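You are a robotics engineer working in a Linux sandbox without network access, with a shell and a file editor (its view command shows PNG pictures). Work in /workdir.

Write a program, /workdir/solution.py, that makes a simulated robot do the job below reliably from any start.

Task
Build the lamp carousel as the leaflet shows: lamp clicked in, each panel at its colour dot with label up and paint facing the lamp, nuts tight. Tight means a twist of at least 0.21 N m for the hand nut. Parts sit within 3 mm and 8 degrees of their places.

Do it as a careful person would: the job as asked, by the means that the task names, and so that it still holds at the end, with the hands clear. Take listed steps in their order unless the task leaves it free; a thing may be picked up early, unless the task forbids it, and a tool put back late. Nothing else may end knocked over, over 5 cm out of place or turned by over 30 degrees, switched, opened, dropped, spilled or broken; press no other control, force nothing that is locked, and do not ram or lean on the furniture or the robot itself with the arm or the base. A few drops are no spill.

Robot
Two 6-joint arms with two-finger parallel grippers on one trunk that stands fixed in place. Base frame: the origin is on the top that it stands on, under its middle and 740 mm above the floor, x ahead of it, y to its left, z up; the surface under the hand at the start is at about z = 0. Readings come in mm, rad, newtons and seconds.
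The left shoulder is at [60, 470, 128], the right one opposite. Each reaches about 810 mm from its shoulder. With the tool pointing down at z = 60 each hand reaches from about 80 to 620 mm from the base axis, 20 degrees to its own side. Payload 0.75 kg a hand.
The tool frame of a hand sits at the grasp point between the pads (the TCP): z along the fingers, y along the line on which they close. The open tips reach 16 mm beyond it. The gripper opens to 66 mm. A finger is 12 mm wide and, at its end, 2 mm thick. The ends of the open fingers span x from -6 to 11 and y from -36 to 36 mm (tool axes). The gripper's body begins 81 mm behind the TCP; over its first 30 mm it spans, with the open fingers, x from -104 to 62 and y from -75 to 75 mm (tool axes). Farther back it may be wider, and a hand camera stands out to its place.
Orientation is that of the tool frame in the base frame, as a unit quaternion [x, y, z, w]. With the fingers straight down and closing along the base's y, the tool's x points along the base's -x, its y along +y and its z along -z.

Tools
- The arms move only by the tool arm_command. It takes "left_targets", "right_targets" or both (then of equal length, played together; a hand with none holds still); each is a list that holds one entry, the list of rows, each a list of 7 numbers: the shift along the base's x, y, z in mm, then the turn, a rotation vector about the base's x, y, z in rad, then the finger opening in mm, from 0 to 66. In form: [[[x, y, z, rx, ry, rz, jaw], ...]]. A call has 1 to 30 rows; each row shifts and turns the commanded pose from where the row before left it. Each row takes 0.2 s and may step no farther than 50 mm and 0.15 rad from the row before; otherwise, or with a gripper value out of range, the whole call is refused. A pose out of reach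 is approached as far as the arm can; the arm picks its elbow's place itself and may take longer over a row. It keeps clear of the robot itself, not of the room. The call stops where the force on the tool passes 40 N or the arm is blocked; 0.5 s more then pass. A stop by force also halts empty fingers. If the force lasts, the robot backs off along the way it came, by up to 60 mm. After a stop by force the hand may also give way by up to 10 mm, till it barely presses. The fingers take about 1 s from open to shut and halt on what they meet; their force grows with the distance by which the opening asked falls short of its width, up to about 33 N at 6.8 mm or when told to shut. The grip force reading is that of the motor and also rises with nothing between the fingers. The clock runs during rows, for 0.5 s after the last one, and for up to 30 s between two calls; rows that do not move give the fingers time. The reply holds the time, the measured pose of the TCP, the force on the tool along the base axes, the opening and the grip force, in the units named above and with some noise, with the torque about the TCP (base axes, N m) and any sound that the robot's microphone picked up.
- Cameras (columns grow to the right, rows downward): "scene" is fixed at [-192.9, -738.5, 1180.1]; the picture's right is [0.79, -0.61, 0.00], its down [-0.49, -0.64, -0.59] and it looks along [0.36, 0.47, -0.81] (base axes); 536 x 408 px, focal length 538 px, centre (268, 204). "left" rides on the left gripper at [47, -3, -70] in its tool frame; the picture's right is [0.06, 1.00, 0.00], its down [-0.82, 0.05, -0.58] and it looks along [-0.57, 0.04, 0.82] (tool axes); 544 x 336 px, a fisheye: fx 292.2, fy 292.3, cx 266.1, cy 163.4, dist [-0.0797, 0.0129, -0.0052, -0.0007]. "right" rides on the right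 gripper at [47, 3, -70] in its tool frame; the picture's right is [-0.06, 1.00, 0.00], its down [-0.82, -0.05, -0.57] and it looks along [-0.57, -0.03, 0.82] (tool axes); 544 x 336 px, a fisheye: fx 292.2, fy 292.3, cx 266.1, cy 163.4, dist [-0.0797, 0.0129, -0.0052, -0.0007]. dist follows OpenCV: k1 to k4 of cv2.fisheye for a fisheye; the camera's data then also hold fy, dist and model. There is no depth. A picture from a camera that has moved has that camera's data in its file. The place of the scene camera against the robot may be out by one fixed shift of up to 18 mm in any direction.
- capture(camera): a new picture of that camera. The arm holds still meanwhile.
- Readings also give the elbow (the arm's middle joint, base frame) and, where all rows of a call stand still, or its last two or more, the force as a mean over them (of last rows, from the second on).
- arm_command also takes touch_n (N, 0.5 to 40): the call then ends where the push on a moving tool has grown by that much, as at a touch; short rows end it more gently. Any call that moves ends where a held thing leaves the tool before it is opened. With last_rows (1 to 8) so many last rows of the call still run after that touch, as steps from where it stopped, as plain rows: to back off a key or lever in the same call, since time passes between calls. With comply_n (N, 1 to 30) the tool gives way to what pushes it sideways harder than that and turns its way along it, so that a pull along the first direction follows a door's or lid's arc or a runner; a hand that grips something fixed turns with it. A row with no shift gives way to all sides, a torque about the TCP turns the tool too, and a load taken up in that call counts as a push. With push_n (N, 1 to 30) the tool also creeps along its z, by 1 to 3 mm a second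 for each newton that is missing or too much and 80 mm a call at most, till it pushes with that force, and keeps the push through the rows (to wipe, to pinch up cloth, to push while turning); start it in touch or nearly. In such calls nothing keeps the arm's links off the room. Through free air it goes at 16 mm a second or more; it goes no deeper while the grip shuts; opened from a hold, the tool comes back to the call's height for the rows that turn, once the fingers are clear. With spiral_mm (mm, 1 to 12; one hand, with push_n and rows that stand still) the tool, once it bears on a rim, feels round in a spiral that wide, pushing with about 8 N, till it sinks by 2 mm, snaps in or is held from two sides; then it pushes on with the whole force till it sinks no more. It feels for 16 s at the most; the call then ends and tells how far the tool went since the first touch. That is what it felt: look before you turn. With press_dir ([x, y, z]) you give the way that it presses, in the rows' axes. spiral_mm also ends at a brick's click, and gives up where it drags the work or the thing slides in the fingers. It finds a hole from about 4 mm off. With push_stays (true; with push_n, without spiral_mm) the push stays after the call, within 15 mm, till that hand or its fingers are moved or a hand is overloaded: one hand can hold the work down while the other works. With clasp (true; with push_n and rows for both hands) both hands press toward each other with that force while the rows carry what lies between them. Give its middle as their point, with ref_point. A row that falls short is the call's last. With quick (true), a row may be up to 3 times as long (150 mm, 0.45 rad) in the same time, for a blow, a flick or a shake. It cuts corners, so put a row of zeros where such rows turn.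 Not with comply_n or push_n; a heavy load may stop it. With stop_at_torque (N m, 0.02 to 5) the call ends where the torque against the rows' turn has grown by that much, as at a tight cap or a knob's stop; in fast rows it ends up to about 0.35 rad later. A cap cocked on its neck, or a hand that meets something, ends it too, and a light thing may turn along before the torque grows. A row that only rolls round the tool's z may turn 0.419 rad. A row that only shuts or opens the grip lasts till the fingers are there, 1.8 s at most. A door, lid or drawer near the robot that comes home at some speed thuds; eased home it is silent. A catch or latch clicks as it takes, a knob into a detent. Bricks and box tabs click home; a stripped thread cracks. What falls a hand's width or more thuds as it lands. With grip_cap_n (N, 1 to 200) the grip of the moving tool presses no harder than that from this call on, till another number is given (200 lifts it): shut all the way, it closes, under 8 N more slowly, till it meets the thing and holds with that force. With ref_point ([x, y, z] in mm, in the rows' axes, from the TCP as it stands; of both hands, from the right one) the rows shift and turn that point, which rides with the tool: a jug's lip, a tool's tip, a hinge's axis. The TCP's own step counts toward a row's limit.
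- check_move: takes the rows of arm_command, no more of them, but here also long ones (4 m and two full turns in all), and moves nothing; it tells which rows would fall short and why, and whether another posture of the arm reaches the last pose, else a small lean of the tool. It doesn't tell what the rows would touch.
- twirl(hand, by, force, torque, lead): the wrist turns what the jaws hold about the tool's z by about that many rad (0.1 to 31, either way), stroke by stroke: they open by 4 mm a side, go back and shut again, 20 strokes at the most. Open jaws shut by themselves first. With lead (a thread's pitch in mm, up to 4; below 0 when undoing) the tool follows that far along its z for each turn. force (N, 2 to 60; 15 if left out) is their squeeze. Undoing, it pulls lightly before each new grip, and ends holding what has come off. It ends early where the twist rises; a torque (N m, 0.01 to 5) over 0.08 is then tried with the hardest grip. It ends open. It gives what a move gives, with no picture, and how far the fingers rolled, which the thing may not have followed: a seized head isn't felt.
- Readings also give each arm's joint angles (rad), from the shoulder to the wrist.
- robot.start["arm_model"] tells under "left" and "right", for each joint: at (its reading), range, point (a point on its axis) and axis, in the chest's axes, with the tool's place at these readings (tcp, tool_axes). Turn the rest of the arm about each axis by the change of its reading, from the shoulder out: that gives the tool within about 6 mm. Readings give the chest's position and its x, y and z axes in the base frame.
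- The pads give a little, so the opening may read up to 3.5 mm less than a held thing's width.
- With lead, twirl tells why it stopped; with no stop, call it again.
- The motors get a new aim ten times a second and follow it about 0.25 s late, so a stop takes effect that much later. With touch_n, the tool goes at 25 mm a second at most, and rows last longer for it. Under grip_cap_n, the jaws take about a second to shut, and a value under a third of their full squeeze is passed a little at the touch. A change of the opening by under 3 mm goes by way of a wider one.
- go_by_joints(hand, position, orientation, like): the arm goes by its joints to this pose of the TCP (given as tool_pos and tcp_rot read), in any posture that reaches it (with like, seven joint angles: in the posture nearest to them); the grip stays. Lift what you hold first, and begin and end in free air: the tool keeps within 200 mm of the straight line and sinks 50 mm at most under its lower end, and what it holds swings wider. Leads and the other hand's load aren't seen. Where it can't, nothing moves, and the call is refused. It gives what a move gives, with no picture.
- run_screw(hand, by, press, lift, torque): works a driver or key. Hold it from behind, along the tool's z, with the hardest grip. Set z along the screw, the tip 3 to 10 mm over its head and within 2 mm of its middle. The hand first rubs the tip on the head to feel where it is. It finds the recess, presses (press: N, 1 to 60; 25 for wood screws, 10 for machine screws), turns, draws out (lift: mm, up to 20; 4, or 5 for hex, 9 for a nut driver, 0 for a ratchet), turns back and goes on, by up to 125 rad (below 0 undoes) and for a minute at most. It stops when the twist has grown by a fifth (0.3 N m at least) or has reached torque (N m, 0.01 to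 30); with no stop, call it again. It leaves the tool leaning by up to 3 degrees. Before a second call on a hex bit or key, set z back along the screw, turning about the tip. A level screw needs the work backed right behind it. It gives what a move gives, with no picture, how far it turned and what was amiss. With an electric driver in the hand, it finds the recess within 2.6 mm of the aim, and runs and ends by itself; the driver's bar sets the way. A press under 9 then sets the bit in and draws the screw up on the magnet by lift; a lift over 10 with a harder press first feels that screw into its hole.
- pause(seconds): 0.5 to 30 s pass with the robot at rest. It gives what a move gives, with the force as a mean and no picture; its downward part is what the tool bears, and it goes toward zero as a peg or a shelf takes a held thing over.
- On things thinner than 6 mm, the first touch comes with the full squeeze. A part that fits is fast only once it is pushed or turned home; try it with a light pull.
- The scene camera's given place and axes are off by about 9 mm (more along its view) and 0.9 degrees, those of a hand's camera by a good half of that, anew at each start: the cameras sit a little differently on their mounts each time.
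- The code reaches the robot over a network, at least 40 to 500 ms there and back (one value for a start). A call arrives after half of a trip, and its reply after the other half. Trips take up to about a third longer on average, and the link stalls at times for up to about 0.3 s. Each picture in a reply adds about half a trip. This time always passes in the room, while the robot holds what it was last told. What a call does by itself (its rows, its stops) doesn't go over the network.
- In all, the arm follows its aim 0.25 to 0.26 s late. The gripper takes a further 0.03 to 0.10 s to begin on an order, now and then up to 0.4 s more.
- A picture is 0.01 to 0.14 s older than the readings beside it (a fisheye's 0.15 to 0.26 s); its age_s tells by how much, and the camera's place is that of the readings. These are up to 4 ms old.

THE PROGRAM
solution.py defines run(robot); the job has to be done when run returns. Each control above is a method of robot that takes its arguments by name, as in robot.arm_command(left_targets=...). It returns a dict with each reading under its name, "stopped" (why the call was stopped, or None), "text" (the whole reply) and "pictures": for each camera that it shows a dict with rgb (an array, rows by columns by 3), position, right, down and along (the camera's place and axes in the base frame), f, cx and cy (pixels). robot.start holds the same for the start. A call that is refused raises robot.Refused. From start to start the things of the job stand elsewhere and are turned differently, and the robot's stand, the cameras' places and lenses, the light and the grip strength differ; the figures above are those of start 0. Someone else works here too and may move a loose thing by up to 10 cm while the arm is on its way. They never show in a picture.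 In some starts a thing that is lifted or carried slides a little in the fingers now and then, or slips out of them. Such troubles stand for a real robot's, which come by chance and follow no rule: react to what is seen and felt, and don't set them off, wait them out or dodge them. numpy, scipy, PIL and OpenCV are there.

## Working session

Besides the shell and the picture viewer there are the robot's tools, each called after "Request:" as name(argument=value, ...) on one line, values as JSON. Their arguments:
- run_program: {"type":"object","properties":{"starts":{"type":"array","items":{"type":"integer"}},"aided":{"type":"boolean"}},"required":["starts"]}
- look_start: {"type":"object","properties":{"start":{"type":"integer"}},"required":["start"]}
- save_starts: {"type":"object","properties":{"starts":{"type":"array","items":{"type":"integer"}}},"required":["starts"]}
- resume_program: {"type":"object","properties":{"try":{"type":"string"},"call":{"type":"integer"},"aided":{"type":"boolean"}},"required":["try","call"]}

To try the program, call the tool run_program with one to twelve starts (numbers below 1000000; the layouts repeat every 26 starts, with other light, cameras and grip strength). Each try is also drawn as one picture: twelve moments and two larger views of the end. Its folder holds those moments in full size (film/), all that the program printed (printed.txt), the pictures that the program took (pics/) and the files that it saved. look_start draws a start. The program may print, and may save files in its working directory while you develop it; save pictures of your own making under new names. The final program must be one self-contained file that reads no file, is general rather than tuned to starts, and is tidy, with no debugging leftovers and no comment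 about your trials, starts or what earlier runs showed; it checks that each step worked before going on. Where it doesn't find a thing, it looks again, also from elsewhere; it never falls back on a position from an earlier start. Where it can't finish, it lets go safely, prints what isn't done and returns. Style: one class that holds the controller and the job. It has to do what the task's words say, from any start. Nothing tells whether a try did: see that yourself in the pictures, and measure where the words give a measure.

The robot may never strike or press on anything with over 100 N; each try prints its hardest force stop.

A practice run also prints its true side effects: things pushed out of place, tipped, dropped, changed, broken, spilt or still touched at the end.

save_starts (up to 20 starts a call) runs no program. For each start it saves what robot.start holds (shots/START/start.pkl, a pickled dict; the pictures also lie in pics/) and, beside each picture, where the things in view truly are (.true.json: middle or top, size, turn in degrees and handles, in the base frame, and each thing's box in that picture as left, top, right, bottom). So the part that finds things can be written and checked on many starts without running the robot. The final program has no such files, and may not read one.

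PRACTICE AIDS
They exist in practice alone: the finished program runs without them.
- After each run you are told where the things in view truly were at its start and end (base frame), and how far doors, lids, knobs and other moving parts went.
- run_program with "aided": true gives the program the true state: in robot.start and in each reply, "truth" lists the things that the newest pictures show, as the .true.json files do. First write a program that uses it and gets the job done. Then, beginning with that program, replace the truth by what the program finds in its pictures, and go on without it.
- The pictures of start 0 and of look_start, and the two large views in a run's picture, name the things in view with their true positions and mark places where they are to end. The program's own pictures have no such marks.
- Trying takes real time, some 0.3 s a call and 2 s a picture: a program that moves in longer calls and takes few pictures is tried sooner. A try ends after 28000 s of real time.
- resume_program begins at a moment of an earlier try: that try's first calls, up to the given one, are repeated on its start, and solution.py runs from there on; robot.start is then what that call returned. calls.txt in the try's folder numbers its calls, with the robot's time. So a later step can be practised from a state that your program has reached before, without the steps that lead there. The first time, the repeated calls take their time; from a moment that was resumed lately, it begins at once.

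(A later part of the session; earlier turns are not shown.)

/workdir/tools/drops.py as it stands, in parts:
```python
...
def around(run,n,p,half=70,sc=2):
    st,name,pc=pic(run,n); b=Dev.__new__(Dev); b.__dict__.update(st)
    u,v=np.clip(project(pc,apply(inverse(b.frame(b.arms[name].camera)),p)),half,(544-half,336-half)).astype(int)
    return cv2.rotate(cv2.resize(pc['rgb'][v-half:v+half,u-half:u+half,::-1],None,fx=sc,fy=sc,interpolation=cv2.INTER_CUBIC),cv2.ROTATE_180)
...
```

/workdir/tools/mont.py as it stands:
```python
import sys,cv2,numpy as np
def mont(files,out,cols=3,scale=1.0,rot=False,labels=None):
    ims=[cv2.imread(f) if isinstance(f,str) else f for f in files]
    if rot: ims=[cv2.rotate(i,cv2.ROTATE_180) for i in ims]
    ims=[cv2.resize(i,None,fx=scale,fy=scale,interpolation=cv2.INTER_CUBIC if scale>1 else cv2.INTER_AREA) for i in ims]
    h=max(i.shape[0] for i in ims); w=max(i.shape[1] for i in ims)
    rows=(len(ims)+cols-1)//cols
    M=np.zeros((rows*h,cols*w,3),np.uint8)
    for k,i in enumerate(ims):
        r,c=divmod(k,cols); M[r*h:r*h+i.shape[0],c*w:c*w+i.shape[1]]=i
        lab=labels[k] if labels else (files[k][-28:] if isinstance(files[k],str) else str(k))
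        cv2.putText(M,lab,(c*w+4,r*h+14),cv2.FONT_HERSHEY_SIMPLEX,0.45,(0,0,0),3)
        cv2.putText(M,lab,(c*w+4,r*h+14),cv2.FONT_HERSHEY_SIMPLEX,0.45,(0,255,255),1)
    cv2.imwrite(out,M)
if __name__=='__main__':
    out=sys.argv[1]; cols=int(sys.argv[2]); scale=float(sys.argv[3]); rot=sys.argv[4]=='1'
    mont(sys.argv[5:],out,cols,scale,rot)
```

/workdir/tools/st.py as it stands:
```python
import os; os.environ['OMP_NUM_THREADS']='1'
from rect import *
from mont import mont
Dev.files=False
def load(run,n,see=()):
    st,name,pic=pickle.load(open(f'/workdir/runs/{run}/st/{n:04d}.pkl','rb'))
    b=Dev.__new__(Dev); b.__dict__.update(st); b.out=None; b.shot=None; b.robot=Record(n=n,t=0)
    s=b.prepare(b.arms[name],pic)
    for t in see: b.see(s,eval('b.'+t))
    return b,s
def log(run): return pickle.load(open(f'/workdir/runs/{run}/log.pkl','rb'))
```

```bash
cd /workdir; tail -22 runs/024_start112/dev.txt | cut -c1-200; for s in 114 107 111 105 109 113; do echo "== $s"; grep -E "DROP|FALLEN|TRUE|===|HANDOVER|MISHAP|face |ends by|UNSEEN|EVENT|\] fit " runs/024_start$s/dev.txt | sed 's/ cpu[0-9]*//; s/  */ /g' | cut -c1-170 | head -34; done; ls runs/024_start106/ov | tr '\n' ' ' | tail -c 700
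```

```text
[128 353s cpu86] travel l [250. 370. 290.] q [-0.49 -0.43  1.78  0.    1.83 -0.04] miss [ 0.4  0.3 -1.8] [0.  0.2 0. ] 
[128 353s cpu86] Traceback (most recent call last):
  File "solution.py", line 2346, in dev_run
    try: job(b)
         ~~~^^^
  File "solution.py", line 2387, in drops
    b.to_drop = [thing]; used.append(thing); b.fit(thing, seat, stops); b.to_do.remove(name); b.note('DONE', name); print('done', name, b.robot.n)
                                             ~~~~~^^^^^^^^^^^^^^^^^^^^
  File "solution.py", line 2150, in fit
    self.carry(thing, seat, [*stops, *(self.free_spots(thing) if thing.kind in STANDS_ALONE else ())])
    ~~~~~~~~~~^^^^^^^^^^^^^^^^^^^^^^^^^^^^^^^^^^^^^^^^^^^^^^^^^^^^^^^^^^^^^^^^^^^^^^^^^^^^^^^^^^^^^^^^
  File "solution.py", line 2069, in carry
    self.fetch(thing, seat, stops)
    ~~~~~~~~~~^^^^^^^^^^^^^^^^^^^^
  File "solution.py", line 2060, in fetch
    self.move.seat = self.destination(self.move, [seat, *stops])
                     ~~~~~~~~~~~~~~~~^^^^^^^^^^^^^^^^^^^^^^^^^^^
  File "solution.py", line 1227, in destination
    thing, usual, grip = move.arm.held, HOLDS[move.arm.held.kind], inverse(move.arm.held.local)
                                              ^^^^^^^^^^^^^^^^^^
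AttributeError: 'NoneType' object has no attribute 'kind'

== 114
[26 81s] === blue panel left merit 0.992 lean 0 final [ 0. -10. 108.]
[37 101s] DROP blue panel rows 14 from [320. 63. 45.]
[40 105s] MISHAP dropped on purpose
[69 190s] fit 0.32 [164. 201. 68.] 1
[69 190s] fit 0.75 [317. 60. 75.] 3
[69 190s] fit 0.75 [317. 60. 75.] 4
[76 243s] face blue panel [0. 0. 0. 0.]
[76 243s] FALLEN blue panel [316.9 60.1 75.8] z axis [-0.03 -0.06 1. ] x axis [0.5 0.86 0.07] low 15.8 gate (np.int64(30),)
[76 243s] TRUE blue panel [([322.0, 64.0, 76.0], -30.0, 4)] est [318.9 63.9 15.9]
[76 243s] === blue panel left merit 0.982 lean 0 final [ 0. -10. 108.]
[89 267s] face blue panel [ 0.87 -0.87 0. 0. ]
[89 267s] ends by edges [1.14 0.12] gaps [30. 30.]
[110 296s] TRUE blue panel [([324.0, 68.0, 76.0], -30.0, 0)] est [319.7 63.9 15.9]
[110 296s] === nut right merit 0.541 lean 0 final [-0. -1. 11.]
[126 330s] DROP nut rows 4 from [ 73. -216. 55.]
[129 335s] MISHAP dropped on purpose
[159 415s] fit 0.05 [ 44. -288. 10.] 0
[159 415s] fit 0.71 [ 73. -216. 10.] 150
[192 527s] fit 0.03 [ 44. -288. 10.] 0
[192 527s] fit 0.71 [ 73. -217. 9.] 141
[199 575s] ends by edges [0.47 0.7 ] gaps [ 3.51 -0.37]
[199 575s] FALLEN nut [ 74.1 -216. 11.1] z axis [ 0.02 -0.01 1. ] x axis [ 0.05 -1. -0.01] low 0.5 gate (np.int64(30),)
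[199 575s] TRUE nut [([257.0, -155.0, 8.0], -57.0, 0)] est [ 73.8 -215.9 0.6]
[199 575s] === nut right merit 0.995 lean 0 final [ 0.97 0.26 11. ]
[218 612s] UNSEEN 1 nut
[225 626s] === yellow panel left merit 0.912 lean 16 final [ 0. -10. 108.]
[237 648s] DROP yellow panel rows 5 from [114. 312. 70.]
[240 652s] MISHAP dropped on purpose
[270 735s] fit 0.72 [113. 311. 68.] 5
[270 735s] fit 0.76 [111. 310. 68.] 4
[270 735s] fit 0.74 [111. 310. 62.] 176
[270 735s] fit 0.58 [195. 304. 100.] 90
[278 789s] face yellow panel [0. 0. 0. 0.]
[278 789s] FALLEN yellow panel [111. 309.7 67.6] z axis [-0.07 -0.03 1. ] x axis [0.93 0.36 0.07] low 7.8 gate (np.int64(30),)
== 107
[24 79s] === nut right merit 0.542 lean 0 final [-0.26 -0.97 11. ]
[36 103s] DROP nut rows 3 from [ 105. -131. 36.]
[39 108s] MISHAP dropped on purpose
[68 192s] fit 0.89 [ 105. -130. 11.] 1
[68 192s] fit 0.89 [ 105. -130. 11.] 3
[75 239s] ends by edges [0.81 0.66] gaps [0.6 5.47]
[75 239s] FALLEN nut [ 104.9 -130.6 11.4] z axis [-0.02 0.02 1. ] x axis [-0.93 0.36 -0.02] low 1.4 gate (np.int64(30),)
[75 239s] TRUE nut [([103.0, -131.0, 8.0], 23.0, 0)] est [ 105.1 -130.8 0.9]
[75 239s] === nut right merit 1.0 lean 0 final [-0.26 0.97 11. ]
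[89 268s] UNSEEN 1 nut
[101 293s] === spacer right merit 0.697 lean 16 final [ 0. -0. 106.]
[111 317s] DROP spacer rows 5 from [ 391. -283. 141.]
[112 318s] EVENT (112, 'thud', None)
[114 321s] MISHAP dropped on purpose
[143 402s] fit 0.82 [ 388. -285. 67.] 0
[143 402s] fit 0.82 [ 388. -285. 67.] 180
[150 442s] ends by edges [1.14 1.14] gaps [-1.46 -1.44]
[150 442s] FALLEN spacer [ 388.3 -284.4 66.1] z axis [ 0. -0. 1.] x axis [ 0.78 -0.63 -0. ] low 5.1 gate (np.int64(40),)
[150 442s] TRUE spacer [([388.0, -236.0, 67.0], -92.0, 0), ([386.0, -288.0, 67.0], -57.0, 0), ([384.0, -340.0, 67.0], -92.0, 0)] est [ 388.2 -284.1 5.1]
[150 442s] === spacer right merit 0.696 lean 16 final [ 0. 0. 106.]
[183 502s] TRUE spacer [([387.0, -236.0, 67.0], -92.0, 0), ([191.0, 28.0, 77.0], -20.0, 0), ([382.0, -340.0, 67.0], -92.0, 0)] est [191.8 28.9 15.5]
[183 502s] === nut right merit 0.119 lean 0 relay [-0. -1. 11.]
[186 517s] MISHAP the nut isn't where it was
[205 567s] === nut right merit 0.127 lean 0 relay [ 0.71 -0.71 11. ]
[214 593s] DROP nut rows 11 from [ 99. -115. 226.]
[215 594s] EVENT (215, 'thud', None)
[217 597s] EVENT (216, 'thud, thud, thud', None)
[217 597s] MISHAP dropped on purpose
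[246 675s] fit 0.0 [ 56. -295. 10.] 0
[246 675s] fit 0.48 [216. -79. 23.] 168
[246 675s] fit 0.46 [189. -36. 23.] 170
[272 769s] fit 0.0 [ 56. -295. 10.] 0
[272 769s] fit 0.44 [220. -78. 25.] 120
[272 769s] fit 0.46 [190. -30. 21.] 167
== 111
[24 78s] === nut right merit 0.541 lean 0 final [-0.26 -0.97 11. ]
[36 102s] DROP nut rows 11 from [ 178. -133. 151.]
[37 103s] EVENT (37, 'thud', None)
[39 106s] MISHAP dropped on purpose
[68 185s] fit 0.05 [ 101. -215. 10.] 0
[68 185s] fit 0.44 [157. -87. 24.] 112
[68 185s] fit 0.39 [180. -98. 27.] 21
[68 185s] fit 0.46 [ 250. -100. 22.] 25
[96 291s] fit 0.04 [ 101. -215. 10.] 0
[96 291s] fit 0.48 [ 234. -106. 22.] 165
[96 291s] fit 0.45 [155. -87. 22.] 168
[102 336s] ends by edges [-0. -0.01] gaps [-6.03 -8.28]
[102 336s] FALLEN nut [ 233.1 -104.2 20.5] z axis [-0.2 0.24 -0.95] x axis [ 0.89 -0.37 -0.28] low 11.8 gate (np.int64(30),)
[102 336s] TRUE nut [([293.0, -255.0, 8.0], -115.0, 0)] est [ 235.2 -106.7 30.4]
[102 336s] === nut left merit 0.0 lean 0 final [-1. 0. 11.]
[102 336s] MISHAP no grip brings the nut to its place
[128 416s] fit 0.45 [ 231. -106. 20.] 147
[128 416s] fit 0.45 [259. -90. 24.] 172
[154 507s] fit 0.5 [ 233. -105. 20.] 145
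[154 507s] fit 0.36 [260. -89. 17.] 9
[154 507s] fit 0.48 [ 232. -104. 22.] 41
[169 596s] ends by edges [-0.03 -0.03] gaps [-8.47 -8.6 ]
[169 596s] FALLEN nut [ 235. -105.2 20. ] z axis [ 0.42 -0.76 0.49] x axis [0.85 0.52 0.08] low 6.3 gate (np.int64(40),)
[169 596s] TRUE nut [([293.0, -255.0, 8.0], -115.0, 0)] est [230.6 -97.2 14.8]
[169 596s] === nut left merit 0.0 lean 0 final [-1. 0. 11.]
[169 596s] MISHAP no grip brings the nut to its place
[187 646s] === nut left merit 0.0 lean 0 final [-1. 0. 11.]
[187 646s] MISHAP no grip brings the nut to its place
[205 698s] === nut left merit 0.0 lean 0 final [-1. 0. 11.]
[205 698s] MISHAP no grip brings the nut to its place
[223 750s] === nut left merit 0.0 lean 0 final [-1. 0. 11.]
[223 750s] MISHAP no grip brings the nut to its place
[241 800s] === nut left merit 0.0 lean 0 final [-1. 0. 11.]
[241 800s] MISHAP no grip brings the nut to its place
== 105
[24 73s] === lamp right merit 1.0 lean 0 final [ 0. 0. 101.]
[33 86s] UNSEEN 1 lamp
[34 88s] DROP lamp rows 3 from [ 349. -202. 56.]
[37 92s] MISHAP dropped on purpose
[66 168s] fit 0.76 [ 350. -200. 66.] 1
[66 168s] fit 0.69 [ 350. -200. 68.] 179
[66 168s] fit 0.69 [ 351. -200. 63.] 180
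[74 221s] === lamp right merit 1.0 lean 0 final [ 0. 0. 101.]
[84 238s] UNSEEN 1 lamp
[91 261s] UNSEEN 1 lamp
[99 268s] UNSEEN 1 lamp
[101 272s] EVENT (100, 'snap', None)
[103 273s] TRUE lamp [([290.0, -11.0, 79.0], -77.0, 0)] est [291.8 -11.8 16.3]
[103 273s] === narrow tube right merit 0.922 lean 16 final [ -0. 0. 100.]
[113 295s] DROP narrow tube rows 14 from [293. -68. 173.]
[114 297s] EVENT (114, 'thud', None)
[116 300s] MISHAP dropped on purpose
[145 377s] fit 0.16 [ 265. -203. 57.] 0
[145 377s] fit 0.85 [292. -69. 74.] 0
[145 377s] fit 0.46 [292. -72. 86.] 169
[152 421s] ends by edges [0.84 0.82] gaps [-0.89 -0.75]
[152 421s] FALLEN narrow tube [292.1 -68.5 72.6] z axis [-0. -0.01 1. ] x axis [-0.94 -0.34 -0. ] low 15.6 gate (np.int64(30),)
[152 421s] TRUE narrow tube [([290.0, -67.0, 73.0], -66.0, 0)] est [292.1 -68.1 15.6]
[152 421s] === narrow tube right merit 0.916 lean 16 final [ 0. 0. 100.]
[198 503s] TRUE narrow tube [([290.0, -10.0, 73.0], -87.0, 0)] est [291.8 -12. 16.2]
[198 503s] === wide tube right merit 0.924 lean 16 final [ 0. -0. 100.]
[208 523s] DROP wide tube rows 6 from [ 262. -274. 130.]
[209 524s] EVENT (209, 'thud', None)
[211 527s] MISHAP dropped on purpose
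[239 597s] fit 0.03 [ 253. -350. 57.] 0
[239 597s] fit 0.89 [ 108. -268. 23.] 90
[239 597s] fit 0.45 [ 135. -248. 25.] 90
[246 640s] ends by edges [1.24 1.24] gaps [-1.36 -1.44]
[246 640s] FALLEN wide tube [ 108.6 -268.1 23.2] z axis [0.81 0.58 0. ] x axis [ 0.57 -0.79 -0.21] low -0.7 gate (np.int64(30),)
== 109
[22 54s] === lamp right merit 0.999 lean 0 final [ 0. 0. 101.]
[33 92s] DROP lamp rows 8 from [289. -31. 67.]
[36 96s] MISHAP dropped on purpose
[65 176s] fit 0.25 [ 362. -206. 66.] 0
[65 176s] fit 0.6 [287. -31. 76.] 1
[65 176s] fit 0.37 [290. -48. 67.] 11
[65 176s] fit 0.25 [275. -7. 59.] 45
[73 234s] ends by edges [ 0.28 -0.07] gaps [ 1.27 -5.25]
[73 234s] FALLEN lamp [288.5 -30.9 76.2] z axis [-0. -0. 1.] x axis [-0.72 -0.69 -0. ] low 16.5 gate (np.int64(30),)
[73 234s] TRUE lamp [([286.0, -28.0, 79.0], -76.0, 0)] est [288.5 -30.6 16.2]
[73 234s] === lamp right merit 0.999 lean 0 final [ 0. 0. 101.]
[103 280s] EVENT (102, 'snap', None)
[105 282s] TRUE lamp [([267.0, -5.0, 79.0], -75.0, 0)] est [268.7 -7.4 16.1]
[105 282s] === narrow tube right merit 0.923 lean 16 final [ 0. 0. 100.]
[115 304s] DROP narrow tube rows 11 from [ 354. -146. 157.]
[118 309s] MISHAP dropped on purpose
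[146 386s] fit 0.13 [ 282. -239. 57.] 0
[146 386s] fit 0.89 [ 404. -210. 15.] 91
[153 430s] ends by edges [0.95 0.96] gaps [-2.37 -1.96]
[153 430s] FALLEN narrow tube [ 404.1 -210.2 14.7] z axis [0.01 1. 0.02] x axis [-0.66 -0.01 0.75] low -1.9 gate (np.int64(30),)
[153 430s] TRUE narrow tube [([402.0, -208.0, 15.0], 179.0, 90)] est [ 403.6 -267.1 13.8]
[153 430s] === narrow tube left merit 0.076 lean 30 final [ 0. 0. 100.]
[204 533s] TRUE narrow tube [] est [269. -6.7 15.9]
[204 533s] === wide tube right merit 0.923 lean 16 final [ -0. 0. 100.]
[215 560s] DROP wide tube rows 6 from [ 60. -92. 58.]
[218 564s] MISHAP dropped on purpose
[249 650s] fit 0.2 [ 50. -117. 65.] 6
[249 650s] fit 0.92 [ 40. -174. 23.] 90
[256 693s] ends by edges [1.13 1.12] gaps [-0.49 -0.45]
[256 693s] FALLEN wide tube [ 39.7 -173.5 23.7] z axis [0.26 0.97 0. ] x axis [ 0.96 -0.26 -0.07] low 0.0 gate (np.int64(30),)
[256 693s] TRUE wide tube [] est [ 24.8 -228.6 23.7]
[256 693s] === wide tube right merit 0.992 lean 90 rescue [ 0. 0. 57.]
[267 723s] HANDOVER 2.954 2.977 usual giver [ 0.32 0.8 -0.51] taker [-0.07 -0.8 -0.6 ]
[330 824s] TRUE wide tube [] est [268.9 -6.6 16.1]
== 113
[24 73s] === lamp right merit 0.999 lean 0 final [ -0. 0. 101.]
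[34 89s] DROP lamp rows 3 from [ 347. -142. 44.]
[37 93s] MISHAP dropped on purpose
[66 169s] fit 0.26 [ 368. -196. 66.] 0
[66 169s] fit 0.75 [ 432. -144. 5.] 91
[73 221s] ends by edges [0.7 0.44] gaps [-2.37 -2.13]
[73 221s] FALLEN lamp [ 430.3 -143.3 6.2] z axis [ 0.7 -0.71 0. ] x axis [-0.55 -0.54 0.64] low -1.5 gate (np.int64(30),)
[73 221s] TRUE lamp [([438.0, -144.0, 7.0], -136.0, 90)] est [ 388.1 -100.6 6.2]
[73 221s] === lamp right merit 0.408 lean 90 rescue [ 0. 0. 21.]
[85 245s] HANDOVER 3.491 3.839 usual giver [-0.34 0.59 -0.73] taker [ 0.41 -0.16 -0.9 ]
[100 275s] UNSEEN 1 lamp
[124 314s] EVENT (123, 'snap', None)
[126 315s] TRUE lamp [([254.0, -12.0, 79.0], 151.0, 0)] est [248.7 -13.5 16.3]
[126 315s] === narrow tube left merit 0.923 lean 16 final [ 0. 0. 100.]
[137 336s] DROP narrow tube rows 5 from [409. 105. 123.]
[138 338s] EVENT (138, 'thud', None)
[140 341s] MISHAP dropped on purpose
[168 414s] fit 0.89 [408. 105. 57.] 0
[168 414s] fit 0.89 [408. 105. 57.] 180
[176 465s] ends by edges [1.27 1.28] gaps [-0.33 -0.36]
[176 465s] FALLEN narrow tube [408.3 104.8 57.3] z axis [0. 0. 1.] x axis [-0.57 0.82 -0. ] low 0.3 gate (np.int64(30),)
[176 465s] TRUE narrow tube [([414.0, 106.0, 57.0], 62.0, 0)] est [408.3 104.6 0.3]
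[176 465s] === narrow tube left merit 0.924 lean 16 final [ 0. -0. 100.]
[226 552s] TRUE narrow tube [([254.0, -12.0, 73.0], 45.0, 0)] est [248.3 -13.8 16.1]
[226 552s] === wide tube right merit 0.923 lean 16 final [ 0. 0. 100.]
[238 577s] DROP wide tube rows 8 from [ 368. -427. 180.]
[239 578s] EVENT (239, 'thud', None)
[241 581s] MISHAP dropped on purpose
[271 657s] fit 0.91 [ 368. -427. 57.] 0
[271 657s] fit 0.91 [ 368. -428. 57.] 0
[278 702s] ends by edges [0.98 0.98] gaps [-1.76 -1.71]
[278 702s] FALLEN wide tube [ 367.7 -428. 56.6] z axis [ 0. -0. 1.] x axis [ 0.02 -1. -0. ] low -1.3 gate (np.int64(30),)
[278 702s] TRUE wide tube [([373.0, -426.0, 57.0], -76.0, 0)] est [ 367.7 -427.8 -0.4]
[278 702s] === wide tube right merit 0.923 lean 16 final [ -0. 0. 100.]
28.jpg 0034.jpg 0042.jpg 0044.jpg 0046.jpg 0048.jpg 0051.jpg 0053.jpg 0055.jpg 0057.jpg 0060.jpg 0062.jpg 0064.jpg 0066.jpg 0068.jpg 0071.jpg 0073.jpg 0076.jpg 0082.jpg 0085.jpg 0087.jpg 0091.jpg 0094.jpg 0102.jpg 0106.jpg 0108.jpg 0110.jpg 0111.jpg 0117.jpg 0118.jpg 0121.jpg 0124.jpg 0130.jpg 0138.jpg 0140.jpg 0142.jpg 0144.jpg 0148.jpg 0150.jpg 0152.jpg 0154.jpg 0157.jpg 0160.jpg 0162.jpg 0164.jpg 0166.jpg 0168.jpg 0171.jpg 0173.jpg 0175.jpg 0177.jpg 0179.jpg 0182.jpg 0184.jpg 0186.jpg 0188.jpg 0191.jpg 0194.jpg 0196.jpg 0198.jpg 0201.jpg 0204.jpg 0206.jpg 0208.jpg 0210.jpg 0212.jpg 0214.jpg 0217.jpg 0219.jpg 0221.jpg 0223.jpg 0226.jpg 0228.jpg 0230.jpg 0232.jpg 0234.jpg 0236.jpg 0238.jpg 
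```

```bash
cd /workdir; python3 tools/mont.py tmp/m.png 3 0.6 0 runs/024_start110/ov/0092.jpg runs/024_start112/ov/0093.jpg runs/024_start108/ov/0083.jpg runs/024_start116/ov/0092.jpg runs/024_start106/ov/0087.jpg runs/024_start112/ov/0088.jpg runs/024_start104/ov/0192.jpg runs/024_start116/ov/0087.jpg runs/024_start110/ov/0201.jpg
```

```text
(no output)
```

View /workdir/tmp/m.png

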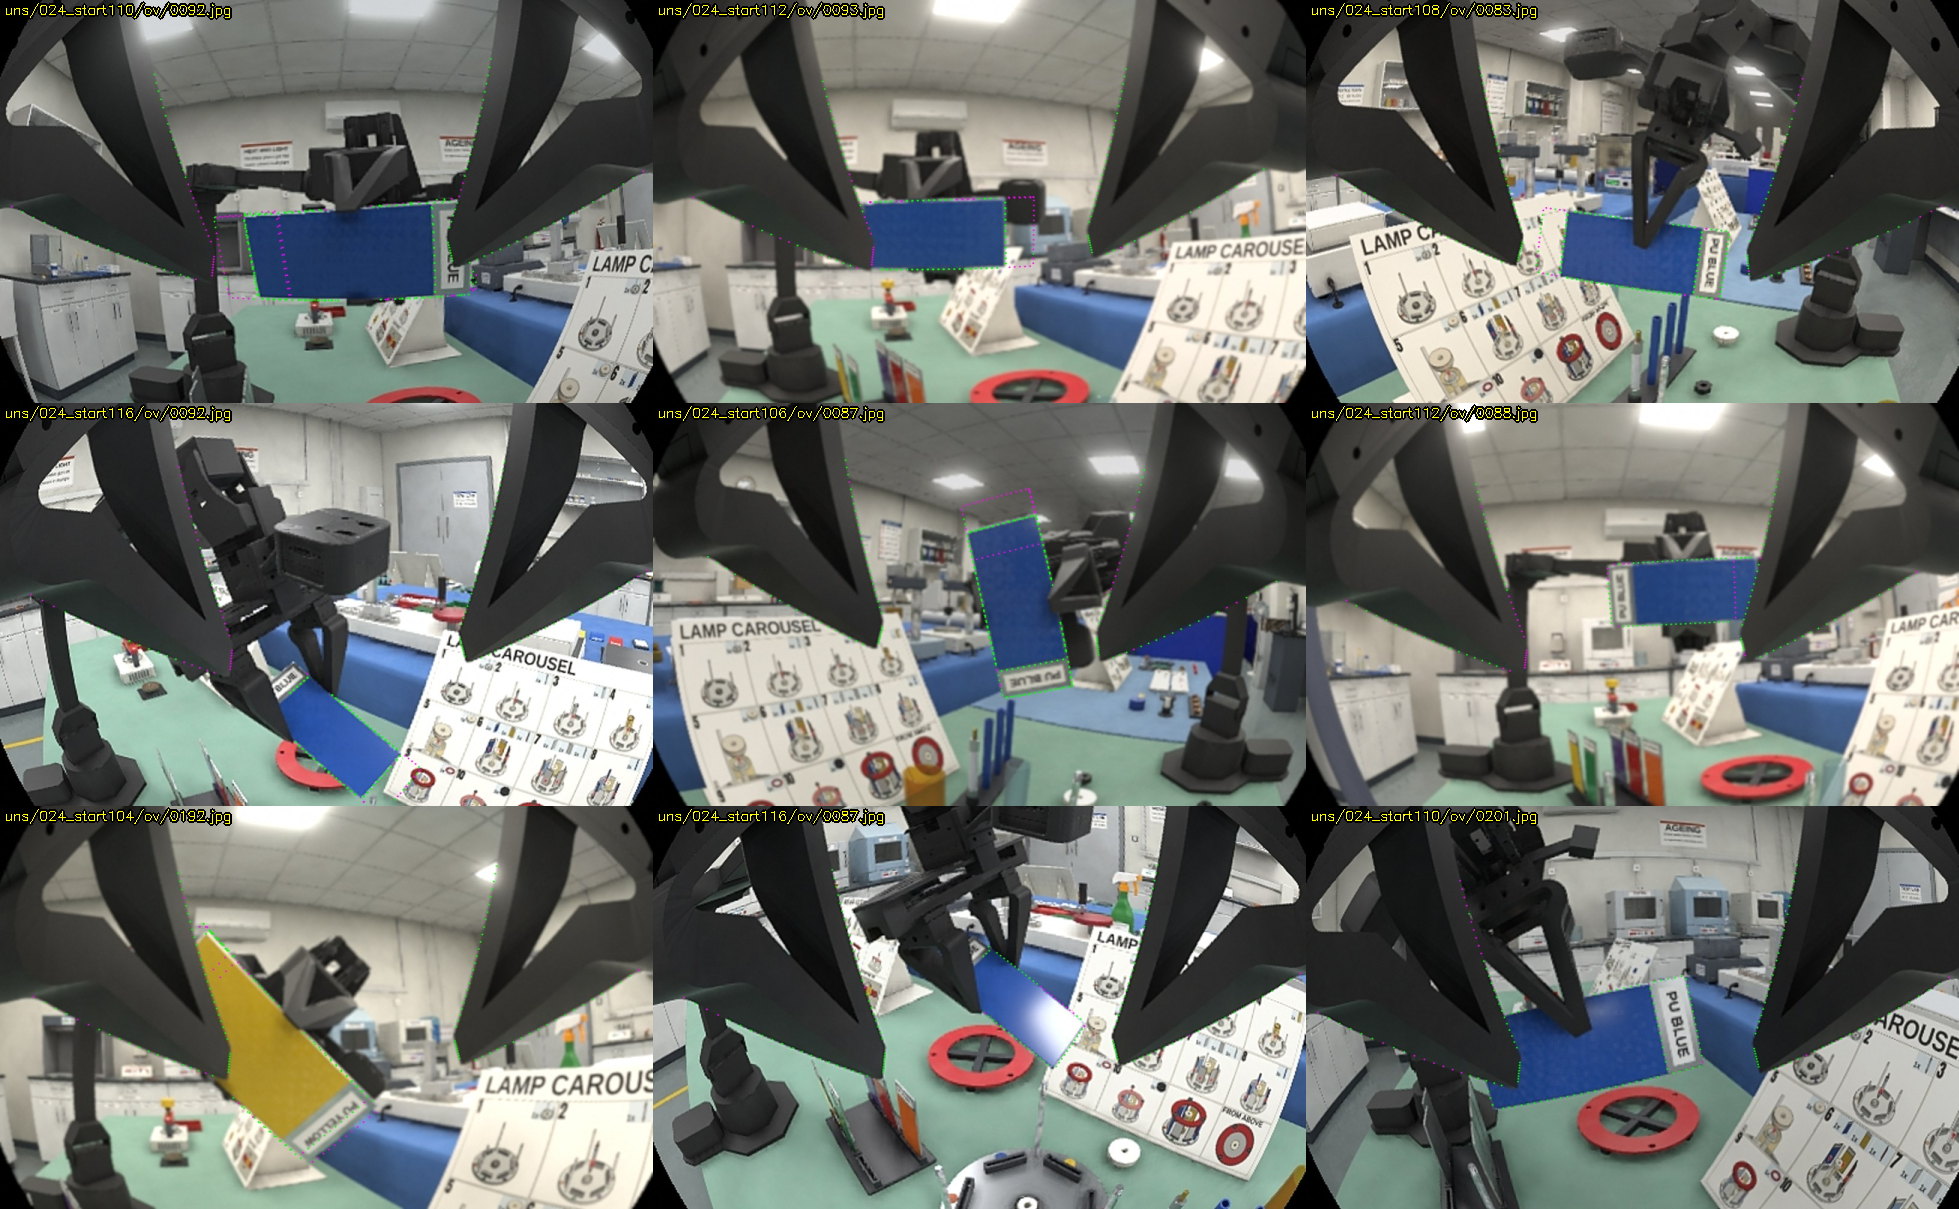

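```bash
cd /workdir; cat > tmp/v.py <<'E'
import sys; sys.path.insert(0,'/workdir/tools')
from drops import *
ims=[];lab=[]
def ns(run,a,b): return [n for n in sorted(int(f[-8:-4]) for f in glob.glob(f'/workdir/runs/{run}/st/*.pkl')) if a<=n<=b]
for run,a,b,p in (('024_start106',157,171,(312,-280,10)),('024_start114',152,166,(73,-216,10)),('024_start107',60,75,(105,-130,10))):
    for n in ns(run,a,b)[-7:]:
        ims.append(around(run,n,np.array(p),32,4)); lab.append(f"{run[9:]}:{n}")
mont(ims,'/workdir/tmp/m.png',7,labels=lab)
E
python3 tmp/v.py; grep -E "sees nut|confirm nut" runs/024_start106/dev.txt | sed -n '/^\[171 /p' | head; python3 tools/mont.py tmp/m2.png 3 0.6 0 runs/024_start111/ov/00{45,54,61,63,66,68}.jpg 2>&1 | tail -1; ls runs/024_start111/ov | head -40 | tr '\n' ' '
```

```text
[171 519s cpu122]   r sees nut n48 sh0.85 sur10.3 [ 3.   2.  -1.5] [  8.3 -14.3  -4.2] sg [2.5 2.5 2.4] [ 5.3  5.3 11.5]
[171 519s cpu122]   r sees nut n44 sh0.48 sur7.2 [-2.3 -1.8  1.2] [-0.4  1.4 -0.4] sg [1.8 1.2 2. ] [1.6 2.6 1.2]
[171 519s cpu122]   r sees nut n71 sh0.54 sur5.1 [0.  1.2 2.1] [-1.3  4.6 -0.4] sg [1.8 1.2 2. ] [1.6 2.6 1.2]
[171 519s cpu122] confirm nut Ynn

0000.jpg 0006.jpg 0008.jpg 0010.jpg 0012.jpg 0015.jpg 0017.jpg 0019.jpg 0021.jpg 0024.jpg 0027.jpg 0029.jpg 0035.jpg 0042.jpg 0044.jpg 0046.jpg 0048.jpg 0052.jpg 0054.jpg 0056.jpg 0058.jpg 0061.jpg 0064.jpg 0066.jpg 0068.jpg 0070.jpg 0072.jpg 0074.jpg 0076.jpg 0079.jpg 0081.jpg 0083.jpg 0085.jpg 0088.jpg 0091.jpg 0093.jpg 0096.jpg 0098.jpg 0100.jpg 0102.jpg 
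```

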